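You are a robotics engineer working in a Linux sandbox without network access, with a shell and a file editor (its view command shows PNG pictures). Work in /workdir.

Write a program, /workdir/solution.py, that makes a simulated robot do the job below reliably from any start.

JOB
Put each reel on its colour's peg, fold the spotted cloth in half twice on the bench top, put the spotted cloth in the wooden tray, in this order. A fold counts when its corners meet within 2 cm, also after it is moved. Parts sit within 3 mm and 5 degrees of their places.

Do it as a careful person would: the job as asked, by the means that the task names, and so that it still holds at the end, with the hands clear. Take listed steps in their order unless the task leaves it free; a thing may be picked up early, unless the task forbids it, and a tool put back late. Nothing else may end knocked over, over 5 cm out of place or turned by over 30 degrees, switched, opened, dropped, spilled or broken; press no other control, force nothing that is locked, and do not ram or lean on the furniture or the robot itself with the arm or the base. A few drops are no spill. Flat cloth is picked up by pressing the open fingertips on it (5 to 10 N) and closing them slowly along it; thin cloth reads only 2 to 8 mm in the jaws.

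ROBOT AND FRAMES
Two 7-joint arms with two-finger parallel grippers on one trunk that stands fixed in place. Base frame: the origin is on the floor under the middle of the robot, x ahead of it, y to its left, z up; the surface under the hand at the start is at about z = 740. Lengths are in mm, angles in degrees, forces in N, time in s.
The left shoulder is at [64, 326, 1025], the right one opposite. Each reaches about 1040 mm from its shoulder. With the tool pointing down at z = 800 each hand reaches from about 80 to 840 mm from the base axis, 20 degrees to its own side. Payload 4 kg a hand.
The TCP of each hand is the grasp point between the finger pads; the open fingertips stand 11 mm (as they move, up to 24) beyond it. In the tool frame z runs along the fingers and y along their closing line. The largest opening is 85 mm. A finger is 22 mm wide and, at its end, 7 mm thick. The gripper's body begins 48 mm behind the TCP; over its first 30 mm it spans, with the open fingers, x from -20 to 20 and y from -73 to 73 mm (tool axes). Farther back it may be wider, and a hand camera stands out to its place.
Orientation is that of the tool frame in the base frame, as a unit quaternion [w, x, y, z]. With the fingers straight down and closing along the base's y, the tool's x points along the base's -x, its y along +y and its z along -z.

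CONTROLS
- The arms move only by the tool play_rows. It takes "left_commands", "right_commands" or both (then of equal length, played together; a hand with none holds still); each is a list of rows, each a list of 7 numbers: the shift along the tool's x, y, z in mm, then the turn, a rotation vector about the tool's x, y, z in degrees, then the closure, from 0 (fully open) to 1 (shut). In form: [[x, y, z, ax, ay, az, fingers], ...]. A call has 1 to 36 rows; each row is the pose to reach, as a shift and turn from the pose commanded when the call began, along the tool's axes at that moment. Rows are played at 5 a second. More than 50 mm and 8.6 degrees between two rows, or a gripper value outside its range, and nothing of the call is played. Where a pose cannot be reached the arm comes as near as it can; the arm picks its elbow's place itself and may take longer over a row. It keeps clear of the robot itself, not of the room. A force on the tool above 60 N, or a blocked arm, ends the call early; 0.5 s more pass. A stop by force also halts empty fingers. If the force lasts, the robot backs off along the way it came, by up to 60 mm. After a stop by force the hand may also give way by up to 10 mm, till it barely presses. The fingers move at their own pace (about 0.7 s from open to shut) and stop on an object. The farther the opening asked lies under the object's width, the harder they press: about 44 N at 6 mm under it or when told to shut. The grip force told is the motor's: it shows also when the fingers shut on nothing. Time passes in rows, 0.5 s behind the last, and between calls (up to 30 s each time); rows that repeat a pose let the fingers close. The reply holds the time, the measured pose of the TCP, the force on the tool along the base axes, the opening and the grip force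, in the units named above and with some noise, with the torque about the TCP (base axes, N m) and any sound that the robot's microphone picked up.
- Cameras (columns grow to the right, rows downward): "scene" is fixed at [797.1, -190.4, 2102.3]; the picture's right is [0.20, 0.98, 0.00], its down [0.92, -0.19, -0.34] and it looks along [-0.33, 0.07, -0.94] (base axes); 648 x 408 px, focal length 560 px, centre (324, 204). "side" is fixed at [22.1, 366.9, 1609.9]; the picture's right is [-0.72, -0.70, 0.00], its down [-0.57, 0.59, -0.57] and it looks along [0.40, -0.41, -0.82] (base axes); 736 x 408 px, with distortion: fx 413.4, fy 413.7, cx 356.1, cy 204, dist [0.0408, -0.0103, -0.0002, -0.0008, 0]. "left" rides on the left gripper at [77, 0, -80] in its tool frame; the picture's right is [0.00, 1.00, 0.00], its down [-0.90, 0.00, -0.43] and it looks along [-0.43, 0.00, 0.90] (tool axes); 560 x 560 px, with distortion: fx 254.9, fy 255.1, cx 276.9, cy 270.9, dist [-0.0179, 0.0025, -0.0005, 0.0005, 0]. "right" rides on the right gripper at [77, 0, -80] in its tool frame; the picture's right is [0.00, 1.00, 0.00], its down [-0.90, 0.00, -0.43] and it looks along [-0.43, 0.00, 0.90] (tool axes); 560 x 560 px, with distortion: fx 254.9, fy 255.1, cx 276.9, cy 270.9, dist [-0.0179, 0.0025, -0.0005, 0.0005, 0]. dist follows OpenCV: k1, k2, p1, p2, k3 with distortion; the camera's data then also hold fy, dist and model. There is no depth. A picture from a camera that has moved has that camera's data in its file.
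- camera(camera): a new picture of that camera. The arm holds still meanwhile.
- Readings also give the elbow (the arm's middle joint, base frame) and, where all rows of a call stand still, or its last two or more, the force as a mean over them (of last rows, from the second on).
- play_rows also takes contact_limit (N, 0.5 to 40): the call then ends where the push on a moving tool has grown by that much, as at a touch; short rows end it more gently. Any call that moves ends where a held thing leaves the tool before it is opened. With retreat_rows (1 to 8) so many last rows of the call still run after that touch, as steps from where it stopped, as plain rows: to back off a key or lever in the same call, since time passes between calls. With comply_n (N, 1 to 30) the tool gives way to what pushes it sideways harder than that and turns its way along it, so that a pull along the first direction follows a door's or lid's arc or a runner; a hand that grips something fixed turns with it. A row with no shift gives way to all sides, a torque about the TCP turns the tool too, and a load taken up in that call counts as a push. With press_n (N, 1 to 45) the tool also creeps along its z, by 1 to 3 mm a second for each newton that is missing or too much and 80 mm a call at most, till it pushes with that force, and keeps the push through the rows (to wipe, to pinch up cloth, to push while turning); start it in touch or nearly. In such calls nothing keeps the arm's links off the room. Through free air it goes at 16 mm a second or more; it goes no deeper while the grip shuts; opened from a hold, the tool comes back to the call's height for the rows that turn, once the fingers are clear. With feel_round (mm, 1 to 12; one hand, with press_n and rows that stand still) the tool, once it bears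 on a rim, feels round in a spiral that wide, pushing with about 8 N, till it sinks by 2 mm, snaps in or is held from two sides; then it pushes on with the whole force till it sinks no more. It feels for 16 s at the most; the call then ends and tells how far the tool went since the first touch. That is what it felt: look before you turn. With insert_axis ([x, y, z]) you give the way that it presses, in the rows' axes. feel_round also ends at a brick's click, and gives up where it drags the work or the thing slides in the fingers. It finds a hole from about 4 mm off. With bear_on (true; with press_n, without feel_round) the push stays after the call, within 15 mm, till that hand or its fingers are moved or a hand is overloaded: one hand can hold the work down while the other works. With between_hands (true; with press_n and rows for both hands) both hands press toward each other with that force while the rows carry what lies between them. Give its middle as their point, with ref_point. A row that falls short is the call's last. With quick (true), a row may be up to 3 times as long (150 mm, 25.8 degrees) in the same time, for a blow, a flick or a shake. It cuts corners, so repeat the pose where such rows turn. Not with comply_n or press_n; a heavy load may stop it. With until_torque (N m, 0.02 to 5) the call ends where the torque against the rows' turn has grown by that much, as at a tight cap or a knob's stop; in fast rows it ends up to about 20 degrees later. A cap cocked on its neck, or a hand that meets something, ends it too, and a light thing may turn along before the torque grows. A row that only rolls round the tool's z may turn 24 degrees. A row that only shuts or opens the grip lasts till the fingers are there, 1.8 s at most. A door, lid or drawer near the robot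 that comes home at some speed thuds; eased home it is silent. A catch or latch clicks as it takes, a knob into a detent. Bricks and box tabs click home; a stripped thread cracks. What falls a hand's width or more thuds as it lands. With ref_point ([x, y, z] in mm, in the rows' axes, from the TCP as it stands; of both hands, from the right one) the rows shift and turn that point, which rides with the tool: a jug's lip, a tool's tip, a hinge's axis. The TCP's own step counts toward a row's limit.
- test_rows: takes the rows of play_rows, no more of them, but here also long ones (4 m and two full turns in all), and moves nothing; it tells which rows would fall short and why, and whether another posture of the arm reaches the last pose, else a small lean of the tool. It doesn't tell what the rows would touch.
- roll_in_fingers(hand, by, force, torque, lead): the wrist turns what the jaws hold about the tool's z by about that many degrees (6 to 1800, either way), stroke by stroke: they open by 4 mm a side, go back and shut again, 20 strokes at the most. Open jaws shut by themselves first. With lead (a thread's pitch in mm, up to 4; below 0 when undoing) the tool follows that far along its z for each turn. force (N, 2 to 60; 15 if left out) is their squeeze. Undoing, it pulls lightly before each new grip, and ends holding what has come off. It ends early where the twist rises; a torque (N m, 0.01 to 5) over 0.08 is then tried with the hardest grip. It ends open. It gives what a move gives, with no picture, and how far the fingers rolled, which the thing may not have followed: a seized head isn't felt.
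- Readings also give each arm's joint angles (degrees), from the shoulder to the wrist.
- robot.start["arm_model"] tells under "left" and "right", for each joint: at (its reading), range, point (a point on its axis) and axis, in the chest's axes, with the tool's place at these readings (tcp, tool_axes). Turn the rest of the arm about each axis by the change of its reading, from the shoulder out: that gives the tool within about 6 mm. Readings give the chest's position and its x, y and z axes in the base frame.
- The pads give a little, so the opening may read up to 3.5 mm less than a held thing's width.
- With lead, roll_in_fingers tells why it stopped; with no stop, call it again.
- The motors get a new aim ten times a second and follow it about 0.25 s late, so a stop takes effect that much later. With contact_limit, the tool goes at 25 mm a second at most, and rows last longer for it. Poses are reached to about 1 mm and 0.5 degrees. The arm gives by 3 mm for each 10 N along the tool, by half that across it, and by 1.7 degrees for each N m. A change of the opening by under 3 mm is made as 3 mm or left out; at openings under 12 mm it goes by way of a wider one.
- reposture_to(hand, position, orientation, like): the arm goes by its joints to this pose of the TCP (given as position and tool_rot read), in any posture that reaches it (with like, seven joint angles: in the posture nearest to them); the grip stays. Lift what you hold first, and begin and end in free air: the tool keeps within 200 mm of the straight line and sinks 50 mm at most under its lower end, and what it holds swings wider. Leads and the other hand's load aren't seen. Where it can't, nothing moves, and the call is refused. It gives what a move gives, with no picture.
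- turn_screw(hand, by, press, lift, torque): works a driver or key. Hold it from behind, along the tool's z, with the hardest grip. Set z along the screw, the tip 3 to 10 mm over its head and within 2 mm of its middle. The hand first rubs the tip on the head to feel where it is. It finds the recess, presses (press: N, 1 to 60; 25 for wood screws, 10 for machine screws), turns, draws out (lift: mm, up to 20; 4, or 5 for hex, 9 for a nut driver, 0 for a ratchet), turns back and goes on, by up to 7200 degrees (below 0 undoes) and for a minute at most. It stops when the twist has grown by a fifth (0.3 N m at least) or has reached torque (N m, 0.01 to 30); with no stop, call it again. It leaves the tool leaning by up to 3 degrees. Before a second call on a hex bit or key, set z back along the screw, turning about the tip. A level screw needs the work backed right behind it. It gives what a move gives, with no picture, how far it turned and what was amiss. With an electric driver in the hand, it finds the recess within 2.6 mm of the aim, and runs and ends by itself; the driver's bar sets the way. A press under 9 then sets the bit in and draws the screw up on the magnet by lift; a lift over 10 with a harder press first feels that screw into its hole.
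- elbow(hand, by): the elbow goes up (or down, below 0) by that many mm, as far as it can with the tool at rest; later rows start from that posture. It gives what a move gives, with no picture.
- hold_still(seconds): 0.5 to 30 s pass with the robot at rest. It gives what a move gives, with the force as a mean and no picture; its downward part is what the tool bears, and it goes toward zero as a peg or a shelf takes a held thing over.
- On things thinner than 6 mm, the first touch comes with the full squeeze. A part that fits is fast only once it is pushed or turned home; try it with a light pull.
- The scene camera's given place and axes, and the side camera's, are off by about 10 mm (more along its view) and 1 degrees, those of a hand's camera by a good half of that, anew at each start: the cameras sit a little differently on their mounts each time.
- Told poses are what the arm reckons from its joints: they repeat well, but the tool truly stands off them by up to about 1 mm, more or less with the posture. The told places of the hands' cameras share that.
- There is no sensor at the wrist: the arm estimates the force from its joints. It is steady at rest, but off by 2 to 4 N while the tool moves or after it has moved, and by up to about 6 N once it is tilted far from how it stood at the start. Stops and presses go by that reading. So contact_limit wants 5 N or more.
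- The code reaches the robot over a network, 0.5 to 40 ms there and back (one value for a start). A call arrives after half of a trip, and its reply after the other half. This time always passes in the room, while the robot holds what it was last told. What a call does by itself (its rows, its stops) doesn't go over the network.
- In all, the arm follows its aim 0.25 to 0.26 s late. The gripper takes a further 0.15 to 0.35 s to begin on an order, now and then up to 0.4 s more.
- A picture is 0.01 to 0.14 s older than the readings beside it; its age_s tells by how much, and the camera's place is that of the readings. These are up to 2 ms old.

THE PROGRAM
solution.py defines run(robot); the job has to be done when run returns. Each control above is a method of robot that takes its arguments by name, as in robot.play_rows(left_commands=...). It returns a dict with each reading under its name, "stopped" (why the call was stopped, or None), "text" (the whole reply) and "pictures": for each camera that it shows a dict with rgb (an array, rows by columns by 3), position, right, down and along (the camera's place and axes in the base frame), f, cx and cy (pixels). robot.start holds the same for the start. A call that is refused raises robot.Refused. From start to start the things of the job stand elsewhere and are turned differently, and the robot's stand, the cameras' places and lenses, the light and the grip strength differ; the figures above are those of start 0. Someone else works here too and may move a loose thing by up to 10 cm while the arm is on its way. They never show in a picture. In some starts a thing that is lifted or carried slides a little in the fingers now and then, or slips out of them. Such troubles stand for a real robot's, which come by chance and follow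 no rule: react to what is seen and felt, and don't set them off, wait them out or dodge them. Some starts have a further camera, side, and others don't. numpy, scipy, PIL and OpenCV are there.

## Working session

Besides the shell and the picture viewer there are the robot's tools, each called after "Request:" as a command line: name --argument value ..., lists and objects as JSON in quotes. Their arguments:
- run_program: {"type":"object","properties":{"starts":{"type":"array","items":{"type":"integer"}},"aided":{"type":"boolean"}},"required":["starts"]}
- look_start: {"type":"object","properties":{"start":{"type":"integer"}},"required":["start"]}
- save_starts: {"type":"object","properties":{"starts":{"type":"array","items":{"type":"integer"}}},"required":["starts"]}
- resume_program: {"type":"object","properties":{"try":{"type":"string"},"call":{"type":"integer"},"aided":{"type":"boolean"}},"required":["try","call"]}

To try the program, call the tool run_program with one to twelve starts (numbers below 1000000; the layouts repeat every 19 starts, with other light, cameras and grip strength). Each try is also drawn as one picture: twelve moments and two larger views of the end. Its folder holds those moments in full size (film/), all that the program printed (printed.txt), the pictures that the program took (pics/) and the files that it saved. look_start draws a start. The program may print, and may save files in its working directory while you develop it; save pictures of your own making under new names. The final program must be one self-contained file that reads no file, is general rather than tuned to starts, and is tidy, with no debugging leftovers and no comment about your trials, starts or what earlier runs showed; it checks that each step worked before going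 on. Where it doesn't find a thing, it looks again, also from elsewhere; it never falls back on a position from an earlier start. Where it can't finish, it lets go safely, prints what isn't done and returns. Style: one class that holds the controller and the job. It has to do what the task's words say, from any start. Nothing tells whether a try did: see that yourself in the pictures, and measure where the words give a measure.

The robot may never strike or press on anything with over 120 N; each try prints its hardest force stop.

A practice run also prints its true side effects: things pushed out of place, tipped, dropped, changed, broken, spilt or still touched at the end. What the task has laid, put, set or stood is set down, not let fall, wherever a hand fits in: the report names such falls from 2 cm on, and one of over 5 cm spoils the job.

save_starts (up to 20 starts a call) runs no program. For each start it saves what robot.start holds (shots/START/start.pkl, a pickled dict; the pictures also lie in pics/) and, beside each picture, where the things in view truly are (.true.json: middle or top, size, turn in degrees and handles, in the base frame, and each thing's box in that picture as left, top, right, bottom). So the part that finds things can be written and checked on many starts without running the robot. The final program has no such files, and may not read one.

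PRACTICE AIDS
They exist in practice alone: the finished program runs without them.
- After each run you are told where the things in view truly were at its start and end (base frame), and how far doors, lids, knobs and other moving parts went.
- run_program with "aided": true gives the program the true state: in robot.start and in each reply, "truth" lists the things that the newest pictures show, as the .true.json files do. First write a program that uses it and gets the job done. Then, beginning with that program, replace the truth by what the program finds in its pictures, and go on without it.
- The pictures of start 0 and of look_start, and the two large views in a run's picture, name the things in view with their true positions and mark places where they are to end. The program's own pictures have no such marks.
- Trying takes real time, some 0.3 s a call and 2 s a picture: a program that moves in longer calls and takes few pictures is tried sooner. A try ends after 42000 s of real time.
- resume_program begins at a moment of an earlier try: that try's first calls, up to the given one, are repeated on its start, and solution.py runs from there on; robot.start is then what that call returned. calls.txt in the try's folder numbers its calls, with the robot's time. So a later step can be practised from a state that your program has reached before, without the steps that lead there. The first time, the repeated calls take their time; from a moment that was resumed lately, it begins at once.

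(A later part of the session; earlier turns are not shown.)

View /workdir/runs/136_start257/film.png

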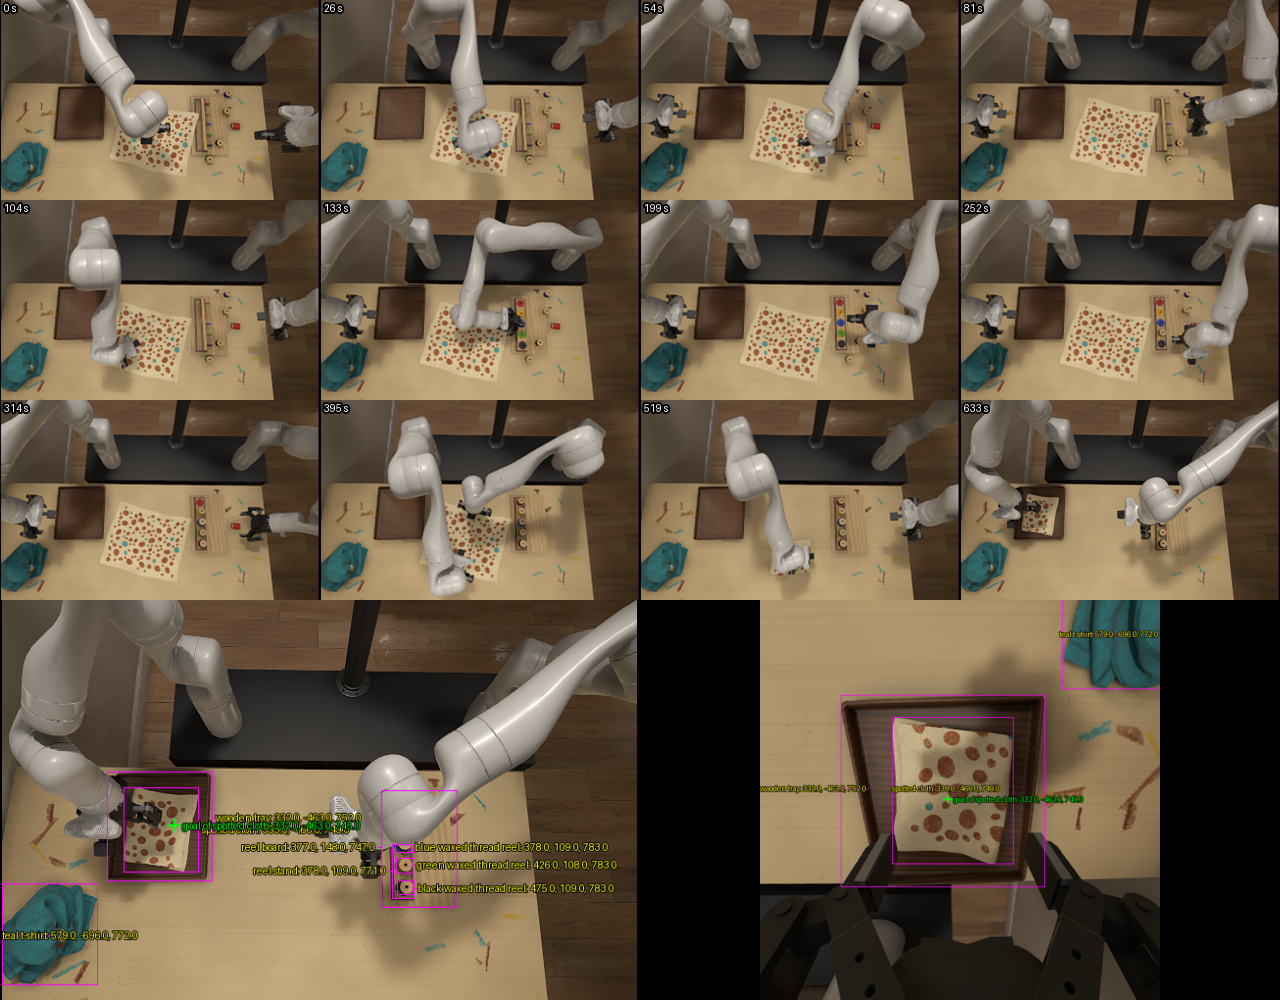

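View /workdir/view/a.png

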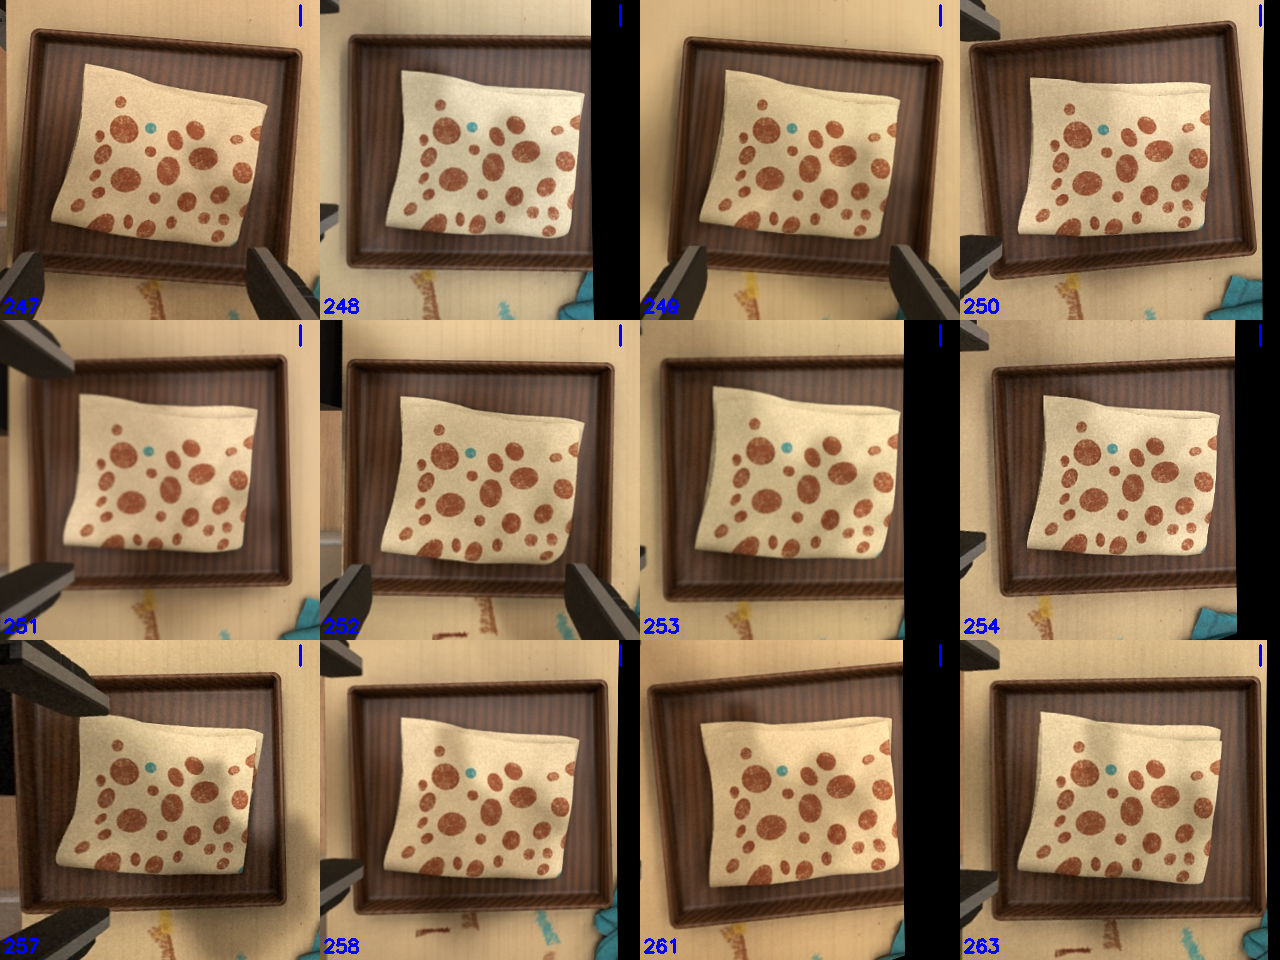

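```bash
cd /workdir && sed -n 420,900p solution.py
```

```text
            if stop and "left the tool" in stop:
                stop = self.play({h: np.atleast_2d(p)[-1] for h, p in paths.items()}, **options)
        if stop and stop != tolerated:
            raise self.Trouble(f"a move ended early ({stop})")

    def rise(self, hand):
        """Take a low hand straight up, as far as its wrist allows."""
        start = self.here(hand)
        if start[2] < CARRY_Z - 5:
            self.go({hand: moved(start, Z * (CARRY_Z - start[2]))}, tolerated="out of reach")

    def can_reach(self, paths, step=150.0, turn=45.0):
        rows = self.sample(paths, step, turn, 1)
        if len(rows) > 36:
            rows = rows[np.linspace(0, len(rows) - 1, 36).round().astype(int)]
        reply = self.robot.test_rows(**{h + "_commands": self.rows(h, rows[:, i]) for i, h in enumerate(paths)})
        return "fall short" not in reply["text"]

    def stretch(self, hand, target):
        """The vector from the shoulder to the wrist at a pose."""
        return target[:3] - attitude(*target[3:6])[:, 2] * WRIST_BEHIND_TCP - self.shoulder[hand]

    def within_reach(self, hand, target):
        """The pose, shifted level so that the arm is neither stretched nor cramped."""
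        arm = self.stretch(hand, target)
        level = np.linalg.norm(arm[:2])
        limit = np.sqrt(max(690.0 ** 2 - arm[2] ** 2, 0))
        return moved(target, np.append(arm[:2], 0) * (np.clip(level, 290, limit) / level - 1))

    def unwind(self, hand):
        """Bring an arm into a posture with room in all joints. With the elbow over the shoulder, it swings least."""
        home = pose(self.shoulder[hand] + [350, 0, -25], SIDE[hand] * 90)
        self.rise(hand)
        self.play({hand: home})
        self.robot.elbow(hand=hand, by=300)
        x, y, z, w = map(float, Rotation.from_matrix(attitude(*home[3:6])).as_quat())
        self.state = self.robot.reposture_to(hand=hand, position=[float(v) for v in home[:3]],
                                             orientation=[w, x, y, z], like=EASY_POSTURE)
        self.aim[hand] = home

    def travel(self, hand, target):
        """Take an empty hand to a pose high over the bench, without winding its arm up."""
        self.rise(hand)
        if not self.can_reach({hand: target}):
            self.unwind(hand)
        self.go({hand: target}, settle=2)
        swing, tilt, *_, wrist, _ = self.state[hand + "_joint angles"]
        if wrist < 0 or tilt < 0 and abs(swing) > 40:
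            self.unwind(hand)
            self.go({hand: target}, settle=2)

    def viewpoint(self, hand, point, height, yaw=0.0, pitch=-7.0):
        """A reachable pose from which the camera, at about that height, has a point of the bench well in view."""
        camera = at_height(point, BENCH_Z + height) - heading(yaw) * height * np.tan(np.radians(pitch + 7))
        return self.within_reach(hand, pose(camera - attitude(yaw, pitch) @ CAMERA_IN_TOOL, yaw, pitch))

    # ------------------------------------------------------------------ cameras

    def snap(self, hand):
        view = dict(self.robot.camera(camera=hand)["pictures"][hand], hand=hand)
        view["valid"] = self.clear_of_fingers(view, *self.measured(hand), self.width(hand))
        return view

    def clear_of_fingers(self, view, tcp, axes, opening):
        hidden = np.zeros(view["rgb"].shape[:2], np.uint8)
        inner, tip = opening / 2 - 7, np.interp(opening, *FINGER_REACH) + 5
        edges = ((inner, tip), (inner + 22, tip), (95, -45), (inner - 2, -25))
        for side in (-1, 1):
            finger = np.array([[x, side * y, z] for x in (-17, 17) for y, z in edges])
            pixels = self.project(view, tcp + finger @ axes.T).round().astype(np.int32)
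            cv2.fillConvexPoly(hidden, cv2.convexHull(pixels), 1)
        hidden[np.flatnonzero(hidden.any(1))[0] + 130:] = 1
        hidden[[0, 1]] = hidden[:, [0, 1, -2, -1]] = 1
        return hidden == 0

    def look_from(self, hand, target):
        self.go({hand: target}, settle=2)
        return self.snap(hand)

    def look_at(self, hand, point, height, yaw, pitch=-7.0):
        self.travel(hand, self.viewpoint(hand, point, height, yaw, pitch))
        return self.snap(hand)

    def look_down(self, hand, point, height, yaws, pitch=-7.0):
        """Views of a point of the bench from several sides, the nearer end of them first."""
        if abs(self.here(hand)[3] - yaws[0]) > abs(self.here(hand)[3] - yaws[-1]):
            yaws = yaws[::-1]
        return [self.look_at(hand, point, height, yaw, pitch) for yaw in yaws]

    def lens(self, view):
        """The camera's place and axes, with the error of its mount taken out."""
        shift, turn = np.split(self.mount[view["hand"]], 2)
        axes = np.array([view["right"], view["down"], view["along"]])
        return view["position"] + shift @ axes, Rotation.from_rotvec(turn, degrees=True).as_matrix() @ axes

    def project(self, view, points):
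        place, axes = self.lens(view)
        seen = (points - place) @ axes.T
        x, y = (np.clip(seen[..., i] / np.maximum(seen[..., 2], 1e-3), -2, 2) for i in range(2))
        k1, k2, p1, p2, _ = view["dist"]
        r2 = x * x + y * y
        bend = 1 + k1 * r2 + k2 * r2 * r2
        return np.stack([view["cx"] + view["f"] * (x * bend + 2 * p1 * x * y + p2 * (r2 + 2 * x * x)),
                         view["cy"] + view["fy"] * (y * bend + 2 * p2 * x * y + p1 * (r2 + 2 * y * y))], axis=-1)

    def rays(self, view, pixels):
        matrix = np.array([[view["f"], 0, view["cx"]], [0, view["fy"], view["cy"]], [0, 0, 1]])
        ideal = cv2.undistortPoints(np.array(pixels, float).reshape(-1, 1, 2), matrix, np.array(view["dist"]))[:, 0]
        return unit(np.c_[ideal, np.ones(len(ideal))] @ self.lens(view)[1])

    def on_level(self, view, pixels, z):
        place, rays = self.lens(view)[0], self.rays(view, pixels)
        return place + rays * ((z - place[2]) / rays[:, 2:])

    def colours_at(self, view, points):
        """The colours seen at a grid of points, and which of them are in view and clear of the fingers."""
        u, v = np.moveaxis(self.project(view, points).astype(np.float32), -1, 0)
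        rgb = cv2.remap(view["rgb"].astype(np.float32), u, v, cv2.INTER_LINEAR, borderMode=cv2.BORDER_REPLICATE)
        return rgb, cv2.remap(view["valid"].astype(np.uint8), u, v, cv2.INTER_NEAREST) > 0

    def plan(self, view, middle, half, z):
        """The view as seen from straight above, a pixel a millimetre: its points, colours and valid pixels."""
        x, y = np.mgrid[-half:half, -half:half]
        points = np.stack([x + middle[0], y + middle[1], np.full(x.shape, z)], axis=-1)
        return points, *self.colours_at(view, points)

    def calibrate(self, views):
        """Find how the hand cameras sit on their mounts, from the cloth's spots seen from several sides."""
        known = max((v["spots"] for v in views), key=len)
        tracks = []
        for view in views:
            match = match_spots(known, view["spots"], least=25)
            if match:
                places = np.c_[view["spots"][match[3], :2], np.full(len(match[3]), CLOTH_Z)]
                tracks.append((view, match[2], self.project(view, places)))
        if min(sum(view["hand"] == hand for view, _, _ in tracks) for hand in HANDS) < 3:
            return False
        spot = np.concatenate([track[1] for track in tracks])

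        def scatter(mounts):
            self.mount = dict(zip(HANDS, np.split(mounts, 2)))
            places = np.concatenate([self.on_level(view, pixels, CLOTH_Z)[:, :2] for view, _, pixels in tracks])
            means = np.stack([np.bincount(spot, c)[spot] for c in places.T], axis=1) / np.bincount(spot)[spot, None]
            return np.r_[(places - means).ravel(), mounts * np.tile([0.05] * 3 + [0.5] * 3, 2)]

        mounts = least_squares(scatter, np.zeros(12)).x
        mounts = least_squares(scatter, mounts, loss="cauchy", f_scale=0.3).x
        return np.median(np.abs(scatter(mounts))) < 0.6

    # ------------------------------------------------------------------ seeing the cloth

    def find_spots(self, view, middle, half, z=CLOTH_Z):
        """The cloth's spots as x, y and radius; the radius of a brown one is negative."""
        points, rgb, valid = self.plan(view, middle, half, z)
        if valid.sum() < 1000:
            return np.zeros((0, 3))
        tint = blueness(rgb)
        light = rgb.sum(2)
        ground = valid & (light > np.percentile(light[valid], 50))
        tint -= np.percentile(tint[ground], 75)
        spots = []
        for sign, limit in ((-1, 0.3), (1, 0.35)):
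            labels, _ = ndimage.label((sign * tint > limit) | ~valid)
            for index, box in enumerate(ndimage.find_objects(labels), 1):
                blob = labels[box] == index
                if 30 < blob.sum() < 1100 and valid[box][blob].all():
                    places = points[box][blob][:, :2]
                    short, long = np.sqrt(np.linalg.eigvalsh(np.cov(places.T)))
                    if long < 2.2 * short and 4 * np.pi * short * long < 1.15 * blob.sum():
                        spots.append([*places.mean(0), sign * np.sqrt(blob.sum() / np.pi)])
        if len(spots) < 4:
            return np.zeros((0, 3))
        spots = np.array(spots)
        tree = cKDTree(spots[:, :2])
        _, groups = connected_components(tree.sparse_distance_matrix(tree, 48.0))
        return spots[groups == np.bincount(groups).argmax()]

    def outline(self, view, spots, z=CLOTH_Z, margin=45):
        """The points of the cloth's outline around some of its spots, as far as it is in view."""
        points, rgb, valid = self.plan(view, spots[:, :2].mean(0), 320, z)
        tint = blueness(rgb)
        hull = cv2.convexHull((spots[:, 1::-1] - points[0, 0, 1::-1]).round().astype(np.int32))
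        core = cv2.fillConvexPoly(np.zeros(tint.shape, np.uint8), hull, 1) > 0
        away = ndimage.distance_transform_edt(~core)
        near = away < margin
        tint -= np.percentile(tint[core & valid], 65)
        plain = ndimage.binary_erosion(valid & (tint > -0.24) & (tint < 0.16), iterations=4)
        cloth = local_level(tint, plain & (away < 6), 25)
        wood = local_level(tint, plain & (away > margin - 5) & (away < margin + 25), 35)
        mask = (tint > (cloth + np.minimum(wood, cloth - 0.05)) / 2) & (tint < 0.3) & near | core
        mask = ndimage.binary_opening(ndimage.binary_fill_holes(mask | ~valid & near), iterations=2)
        contours, _ = cv2.findContours(mask.astype(np.uint8), cv2.RETR_EXTERNAL, cv2.CHAIN_APPROX_NONE)
        columns, rows = max(contours, key=cv2.contourArea)[:, 0].T
        clear = ndimage.binary_erosion(valid & near, iterations=4)[rows, columns]
        return points[rows[clear], columns[clear]]

    def corner_of(self, outline, near, directions):
        """Where the two edges meet that leave a corner in about these directions; None if they aren't seen."""
        inward = unit(directions.sum(0))
        outline = outline[np.linalg.norm(outline - near, axis=1) < 70]
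        if len(outline) < 40:
            return None
        tip = outline[np.argmin(outline @ inward)]
        distance = np.linalg.norm(outline - tip, axis=1)
        side = np.argmax((outline - tip) @ directions.T, axis=1)
        edges = [outline[(distance > 4) & (distance < 28) & (side == k)] for k in range(2)]
        if min(map(len, edges)) < 15:
            return None
        origins, lines = map(np.array, zip(*map(fitted_line, edges)))
        if np.abs(np.sum(lines * directions, axis=1)).min() < 0.85:
            return None
        return meeting_point(origins, lines)[0] - 0.7 * inward

    def corner_from(self, views, outlines, near, directions):
        """A corner of the cloth in space, where the views' lines of sight to it meet; NaN if they don't."""
        seen = [self.corner_of(outline, near, directions) for outline in outlines]
        found = np.array([(self.lens(view)[0], point) for view, point in zip(views, seen) if point is not None])
        while len(found) >= 3:
            corner, misses = meeting_point(found[:, 0], unit(found[:, 1] - found[:, 0]))
            if misses.max() < 2.5:
                return corner
            found = np.delete(found, misses.argmax(), axis=0)
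        return np.full(3, np.nan)

    def learn_cloth(self, views):
        """The flat cloth's spots, outline and corners (near left, near right, far right, far left); or None."""
        for view in views:
            view["spots"] = self.find_spots(view, self.cloth_middle, 300)
        views = [view for view in views if len(view["spots"]) > 25]
        spots = max((view["spots"] for view in views), key=len)
        outlines = [self.outline(view, view["spots"]) for view in views]
        ahead = heading(wrap(cv2.minAreaRect(spots[:, :2].astype(np.float32))[2], 90))
        corners = []
        for a, b in ((-1, 1), (-1, -1), (1, -1), (1, 1)):
            sides = np.array([a * ahead, b * across(ahead)])
            near = at_height(spots[np.argmax(spots[:, :2] @ sides.sum(0)[:2])], CLOTH_Z) + 12 * sides.sum(0)
            corners.append(self.corner_from(views, outlines, near, -sides))
        corners = whole_corners(np.array(corners))
        return None if corners is None else Cloth(spots, np.concatenate(outlines), corners)

    # ------------------------------------------------------------------ seeing the reels and the stand

    def board_edge(self):
        """The y of the reel board's edge on the cloth's side."""
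        return self.stand.place[1] + BOARD_MIDDLE[1] - BOARD_HALF[1]

    def beyond_board(self, points):
        """How far points lie outside the board's outline; below zero inside it."""
        return np.max(np.abs(points[..., :2] - self.stand.place[:2] - BOARD_MIDDLE) - BOARD_HALF, axis=-1)

    def bench_edge(self):
        """The x of the bench's near edge."""
        return self.frame[0] - 195

    def maps(self, view):
        if "maps" not in view:
            view["maps"] = colour_maps(view["rgb"].astype(np.float32), view["valid"])
        return view["maps"]

    def agreement(self, shape, views, places, turns):
        """For each pose of a shape: the score of its surface in the views, and the best score it could have."""
        points = places[:, None] + shape[:, :3] @ turns.transpose(0, 2, 1)
        normals = shape[:, 3:6] @ turns.transpose(0, 2, 1)
        area, channel, gain, cost = shape[:, 6:].T
        score, most = np.zeros((2, len(places)))
        for view in views:
            u, v = np.moveaxis(self.project(view, points).astype(np.float32), -1, 0)
            seen = cv2.remap(view["valid"].astype(np.uint8), u, v, cv2.INTER_NEAREST)
            weight = area * seen * np.sum(normals * unit(self.lens(view)[0] - places)[:, None], axis=2).clip(0)
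            values = cv2.remap(self.maps(view), u, v, cv2.INTER_LINEAR)[:, np.arange(len(shape)), channel.astype(int)]
            score += np.sum(weight * (gain * values - cost), axis=1)
            most += weight @ (gain - cost).clip(0)
        return score, most

    def fit(self, shape, views, place, turn, spread, rounds=12):
        """Shift and turn a shape till it agrees best with the views; spread is in mm and degrees, base axes."""
        rng = np.random.default_rng(0)
        mean, covariance = np.zeros(6), np.diag(np.square(spread))
        for _ in range(rounds):
            tries = np.r_[[mean], rng.multivariate_normal(mean, covariance, 119)]
            turns = Rotation.from_rotvec(tries[:, 3:], degrees=True) * turn
            score, most = self.agreement(shape, views, place + tries[:, :3], turns.as_matrix())
            best = tries[np.argsort(-score)[:16]]
            covariance = 0.25 * covariance + 0.75 * (best - mean).T @ (best - mean) / len(best)
            mean = best.mean(0)
        place, turn = place + mean[:3], Rotation.from_rotvec(mean[3:], degrees=True) * turn
        score, most = self.agreement(shape, views, place[None], turn.as_matrix()[None])
        return Part(place, turn, score[0], score[0] / max(most[0], 300))

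    def likely_places(self, views, channel, middle, half, z):
        """Where on a level the views agree on a patch of a colour of about a reel's size."""
        x, y = np.mgrid[-half:half:2, -half:half:2]
        points = np.stack([x + middle[0], y + middle[1], np.full(x.shape, z)], axis=-1)
        votes = np.zeros(x.shape)
        for view in views:
            u, v = np.moveaxis(self.project(view, points).astype(np.float32), -1, 0)
            colour = cv2.remap(self.maps(view)[..., channel] * view["valid"], u, v, cv2.INTER_LINEAR)
            votes += (blurred(colour, 4) - 2.6 * blurred(colour, 14)).clip(0)
        places = []
        while len(places) < 3 and votes.max() > 0.08:
            places.append(points[np.unravel_index(votes.argmax(), votes.shape)])
            votes[np.linalg.norm(points - places[-1], axis=2) < 30] = 0
        return places

    def best_fit(self, shape, views, guesses, spread, keep=2):
        """Fit a shape from the most promising of some poses."""
        places, turns = zip(*guesses)
        score, _ = self.agreement(shape, views, np.array(places), np.array([t.as_matrix() for t in turns]))
        fits = [self.fit(shape, views, places[k], turns[k], spread, 16) for k in np.argsort(-score)[:keep]]
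        return max(fits, key=lambda part: part.score)

    def find_stand(self, views, middle):
        """The stand, upright or tipped, with its x from the first colour's peg to the last one's; or None."""
        spots = [self.likely_places(views, k, middle, 400, DISC_Z) for k in range(4)]
        guesses = []
        for k, n in combinations(range(4), 2):
            for a, b in product(spots[k], spots[n]):
                if abs(np.linalg.norm(b - a) - (n - k) * PEG_PITCH) < 14:
                    for roll in (0, -90, 90):
                        turn = Rotation.from_euler("ZX", [bearing(b - a), roll], degrees=True)
                        place = (a + b) / 2 + (2 - (k + n) / 2) * PEG_PITCH * unit(b - a)
                        guesses.append((place + bool(roll) * (8 * Z - 10 * turn.apply(Z)), turn))
        if not guesses:
            return None
        stand = self.best_fit(stand_shape(self.seated), views, guesses, [4, 4, 4, 6, 2, 2], keep=3)
        return stand if stand.fit > 0.2 else None

    def without_stand(self, view):
        """The view with the discs and pegs blanked, since they have the reels' colours."""
        self.maps(view)
        hidden = np.zeros(view["valid"].shape, np.uint8)
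        for k, (radius, top) in product(range(5), ((21, 0), (6, PEG_LENGTH + 2))):
            points = [[(k - 2) * PEG_PITCH, 0, z] + radius * heading(a) for z in (0, top) for a in range(0, 360, 20)]
            pixels = self.project(view, self.stand.place + self.stand.turn.apply(points))
            cv2.fillConvexPoly(hidden, cv2.convexHull(pixels.round().astype(np.int32)), 1)
        return dict(view, valid=view["valid"] & (hidden == 0))

    def without_gap(self, view):
        """The view with the dark gap between the bench and the robot blanked."""
        rows, columns = np.indices(view["valid"].shape)
        x = self.on_level(view, np.c_[columns.ravel(), rows.ravel()], BENCH_Z)[:, 0].reshape(rows.shape)
        return dict(view, valid=view["valid"] & (x > self.bench_edge()))

    def settled(self, colour, views, reel):
        """Refit a reel that nearly stands or lies on the bench or the board as doing so exactly."""
        axis = reel.turn.apply(Z) * np.sign(reel.turn.apply(Z)[2])
        if axis[2] > np.cos(np.radians(20)):
            axis, height, spin = Z, REEL_LENGTH / 2, 0
        elif axis[2] < np.sin(np.radians(11)):
            axis, height, spin = flat(axis), REEL_RADIUS, 3
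        else:
            return reel._replace(turn=standing_on(axis))
        z = min((BENCH_Z + height, BOARD_Z + height), key=lambda z: abs(z - reel.place[2] - 1))
        place = at_height(reel.place, z) if abs(z - reel.place[2]) < 6 else reel.place
        return self.fit(reel_shape(colour), views, place, standing_on(axis), [2, 2, 0, 0, 0, spin], 10)

    def plausible(self, views, reel):
        """Whether a fitted reel matches the views, at a place where it can rest, with pale wood around it."""
        halo = ring(34, 0, 24, Z, 1000, DARK, -1, -1)
        foot = at_height(reel.place, BENCH_Z)[None], np.eye(3)[None]
        pale, _ = self.agreement(halo, views, *foot)
        seen, _ = self.agreement(halo * ([1] * 8 + [0, 1]), views, *foot)
        rests = reel.place[0] > self.bench_edge() and BENCH_Z + 8 < reel.place[2] < BENCH_Z + 70
        free = all(np.linalg.norm(reel.place - self.seat(colour)) > 24 for colour in self.seated)
        return reel.fit > 0.28 and rests and free and pale[0] > 0.6 * max(seen[0], 900)

    def find_reel(self, colour, views, middle, half):
        """A loose reel, standing or lying, with its z along the bore; or None."""
        shape, reels = reel_shape(colour), []
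        if colour == "black":
            views = [self.without_gap(view) for view in views]
        turns = [Rotation.identity(), *(standing_on(heading(a)) for a in range(0, 180, 20))]
        shifts = [np.array(s) for s in product((-10, -5, 0, 5, 10), (-10, -5, 0, 5, 10), (-6, 0, 7))]
        for place in self.likely_places(views, COLOURS.index(colour), middle, half, BENCH_Z + 21):
            for some in (turns[:1], turns[1:]):
                guesses = [(place + shift, turn) for shift in shifts for turn in some]
                reels.append(self.best_fit(shape, views, guesses, [3, 3, 3, 7, 7, 7], keep=1))
        reels = [reel for reel in reels if self.plausible(views, reel)]
        return self.settled(colour, views, max(reels, key=lambda reel: reel.fit * reel.score)) if reels else None

    def find_tray(self, views, middle):
        """The tray's rim, with its x along its longer sides; or None."""
        turns = [Rotation.from_euler("z", yaw, degrees=True) for yaw in (-20, 0, 20)]
        guesses = [(at_height(middle + [x, y, 0], TRAY_Z), turn)
                   for x, y in product(range(-210, 211, 15), repeat=2) for turn in turns]
        tray = self.best_fit(tray_shape(), views, guesses, [8, 8, 0, 0, 0, 6])
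        return tray if tray.fit > 0.45 else None

    # ------------------------------------------------------------------ getting to know the bench

    def park(self, hand):
        """Take a hand up and out to its own side."""
        side = SIDE[hand]
        start = self.here(hand)
        up = pose(at_height(start, max(start[2], BENCH_Z + 200)), *start[3:6])
        aside = pose([400, self.cloth_middle[1] + side * 420, BENCH_Z + 250], side * 90)
        self.play({hand: self.within_reach(hand, up)})
        self.travel(hand, self.within_reach(hand, aside))

    def find_cloth(self):
        for hand in HANDS:
            self.unwind(hand)
        for hand, point in (("right", (480, -230)), ("right", (480, -480)), ("left", (480, 100)), ("left", (480, 400))):
            spots = self.find_spots(self.look_at(hand, point, 430, 60 * SIDE[hand]), point, 420)
            if len(spots) > 25:
                return at_height((spots.min(0) + spots.max(0)) / 2, CLOTH_Z)
        raise self.Trouble("the spotted cloth is nowhere to be seen")

    def study_cloth(self):
        """Look at the flat cloth from all sides with both hands: this calibrates the cameras and measures it."""
        for attempt in range(3):
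            self.cloth_middle = self.find_cloth()
            views = []
            for hand in ("right", "left"):
                for yaw, pitch, height, x, y in CLOTH_VIEWS:
                    point = self.cloth_middle + [x, y * SIDE[hand], 0]
                    views.append(self.look_at(hand, point, height + 15 * attempt, yaw * SIDE[hand], pitch))
                    views[-1]["spots"] = self.find_spots(views[-1], self.cloth_middle, 330)
                if hand == "right":
                    self.park(hand)
            self.cloth = self.calibrate(views) and self.learn_cloth(views)
            if self.cloth:
                self.cloth_middle = self.cloth.corners.mean(0)
                return
        raise self.Trouble("the cloth could not be measured")

    # ------------------------------------------------------------------ the reels

    def seat(self, colour):
        """The middle of a reel that sits on its peg."""
        return self.stand.place + self.stand.turn.apply([(COLOURS.index(colour) - 2) * PEG_PITCH, 0, REEL_LENGTH / 2])

    def views_around(self, point, height):
        return self.look_down("left", point, height, (270, 180, 90), 14)

    def locate_stand(self):
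        for offset in ((-30, 300), (0, 450), (150, 300), (-150, 300), (0, -400)):
            middle = self.cloth_middle + [*offset, 0]
            self.stand = self.find_stand(self.look_down("left", middle, 330, (240, 120), 5), middle)
            if self.stand:
                self.frame = self.stand.place - STAND_BASE * self.stand.turn.apply(Z)
                return
        raise self.Trouble("the reel stand is nowhere to be seen")

    def is_seated(self, colour, views):
        reel = self.fit(reel_top(colour), views, self.seat(colour), self.stand.turn, [1, 1, 0.5, 0, 0, 0], 4)
        return reel.fit > 0.4 and np.linalg.norm(reel.place - self.seat(colour)) < 5

    def survey_stand(self):
        """Note the stand's pose and which reels sit on their pegs. Gives the views."""
        views = self.views_around(self.stand.place + 55 * Y, 250)
        fits = [self.fit(stand_shape(self.seated), views, guess.place, guess.turn, [2, 2, 2, 4, 1, 1], 16)
                for guess in (self.stand, self.find_stand(views, self.stand.place)) if guess]
        self.stand = max(fits, key=lambda stand: stand.score)
        self.seated = [colour for colour in COLOURS if self.is_seated(colour, views)]
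        return views

    def survey_reels(self):
        """Note where the reels are that don't sit on their pegs."""
        views = [self.without_stand(view) for view in self.survey_stand()]
        self.reels = {colour: self.find_reel(colour, views, self.stand.place + 70 * Y, 260)
                      for colour in COLOURS if colour not in self.seated}

    def clearance(self, target, ignored=None):
        """How far the gripper at a pose keeps from the bench, the board, the pegs and the reels."""
        points = target[:3] + hand_surface(target[6]) @ attitude(*target[3:6]).T
        local = self.stand.turn.inv().apply(points - self.stand.place)
        gaps = [4 + points[:, 2] - np.where(self.beyond_board(points) < 5, BOARD_Z, BENCH_Z),
                np.linalg.norm((np.abs(local - [0, 0, -7]) - [120, 20, 7]).clip(0), axis=1)]
        bodies = [(reel.place, reel.turn, REEL_RADIUS) for c, reel in self.reels.items() if reel and c != ignored]
        bodies += [(self.seat(c), self.stand.turn, REEL_RADIUS if c in self.seated else 4) for c in COLOURS]
        for place, turn, radius in bodies:
            local = turn.inv().apply(points - place)
            gaps.append(np.hypot((np.linalg.norm(local[:, :2], axis=1) - radius).clip(0),
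                                 (np.abs(local[:, 2]) - REEL_LENGTH / 2).clip(0)))
        return min(gap.min() for gap in gaps)

    def comfortable(self, hand, target):
        """Whether the arm is neither cramped nor stretched at a pose and above it."""
        lengths = [np.linalg.norm(self.stretch(hand, moved(target, Z * z))) for z in (0, 90)]
        return 268 < min(lengths) and max(lengths) < 720
```

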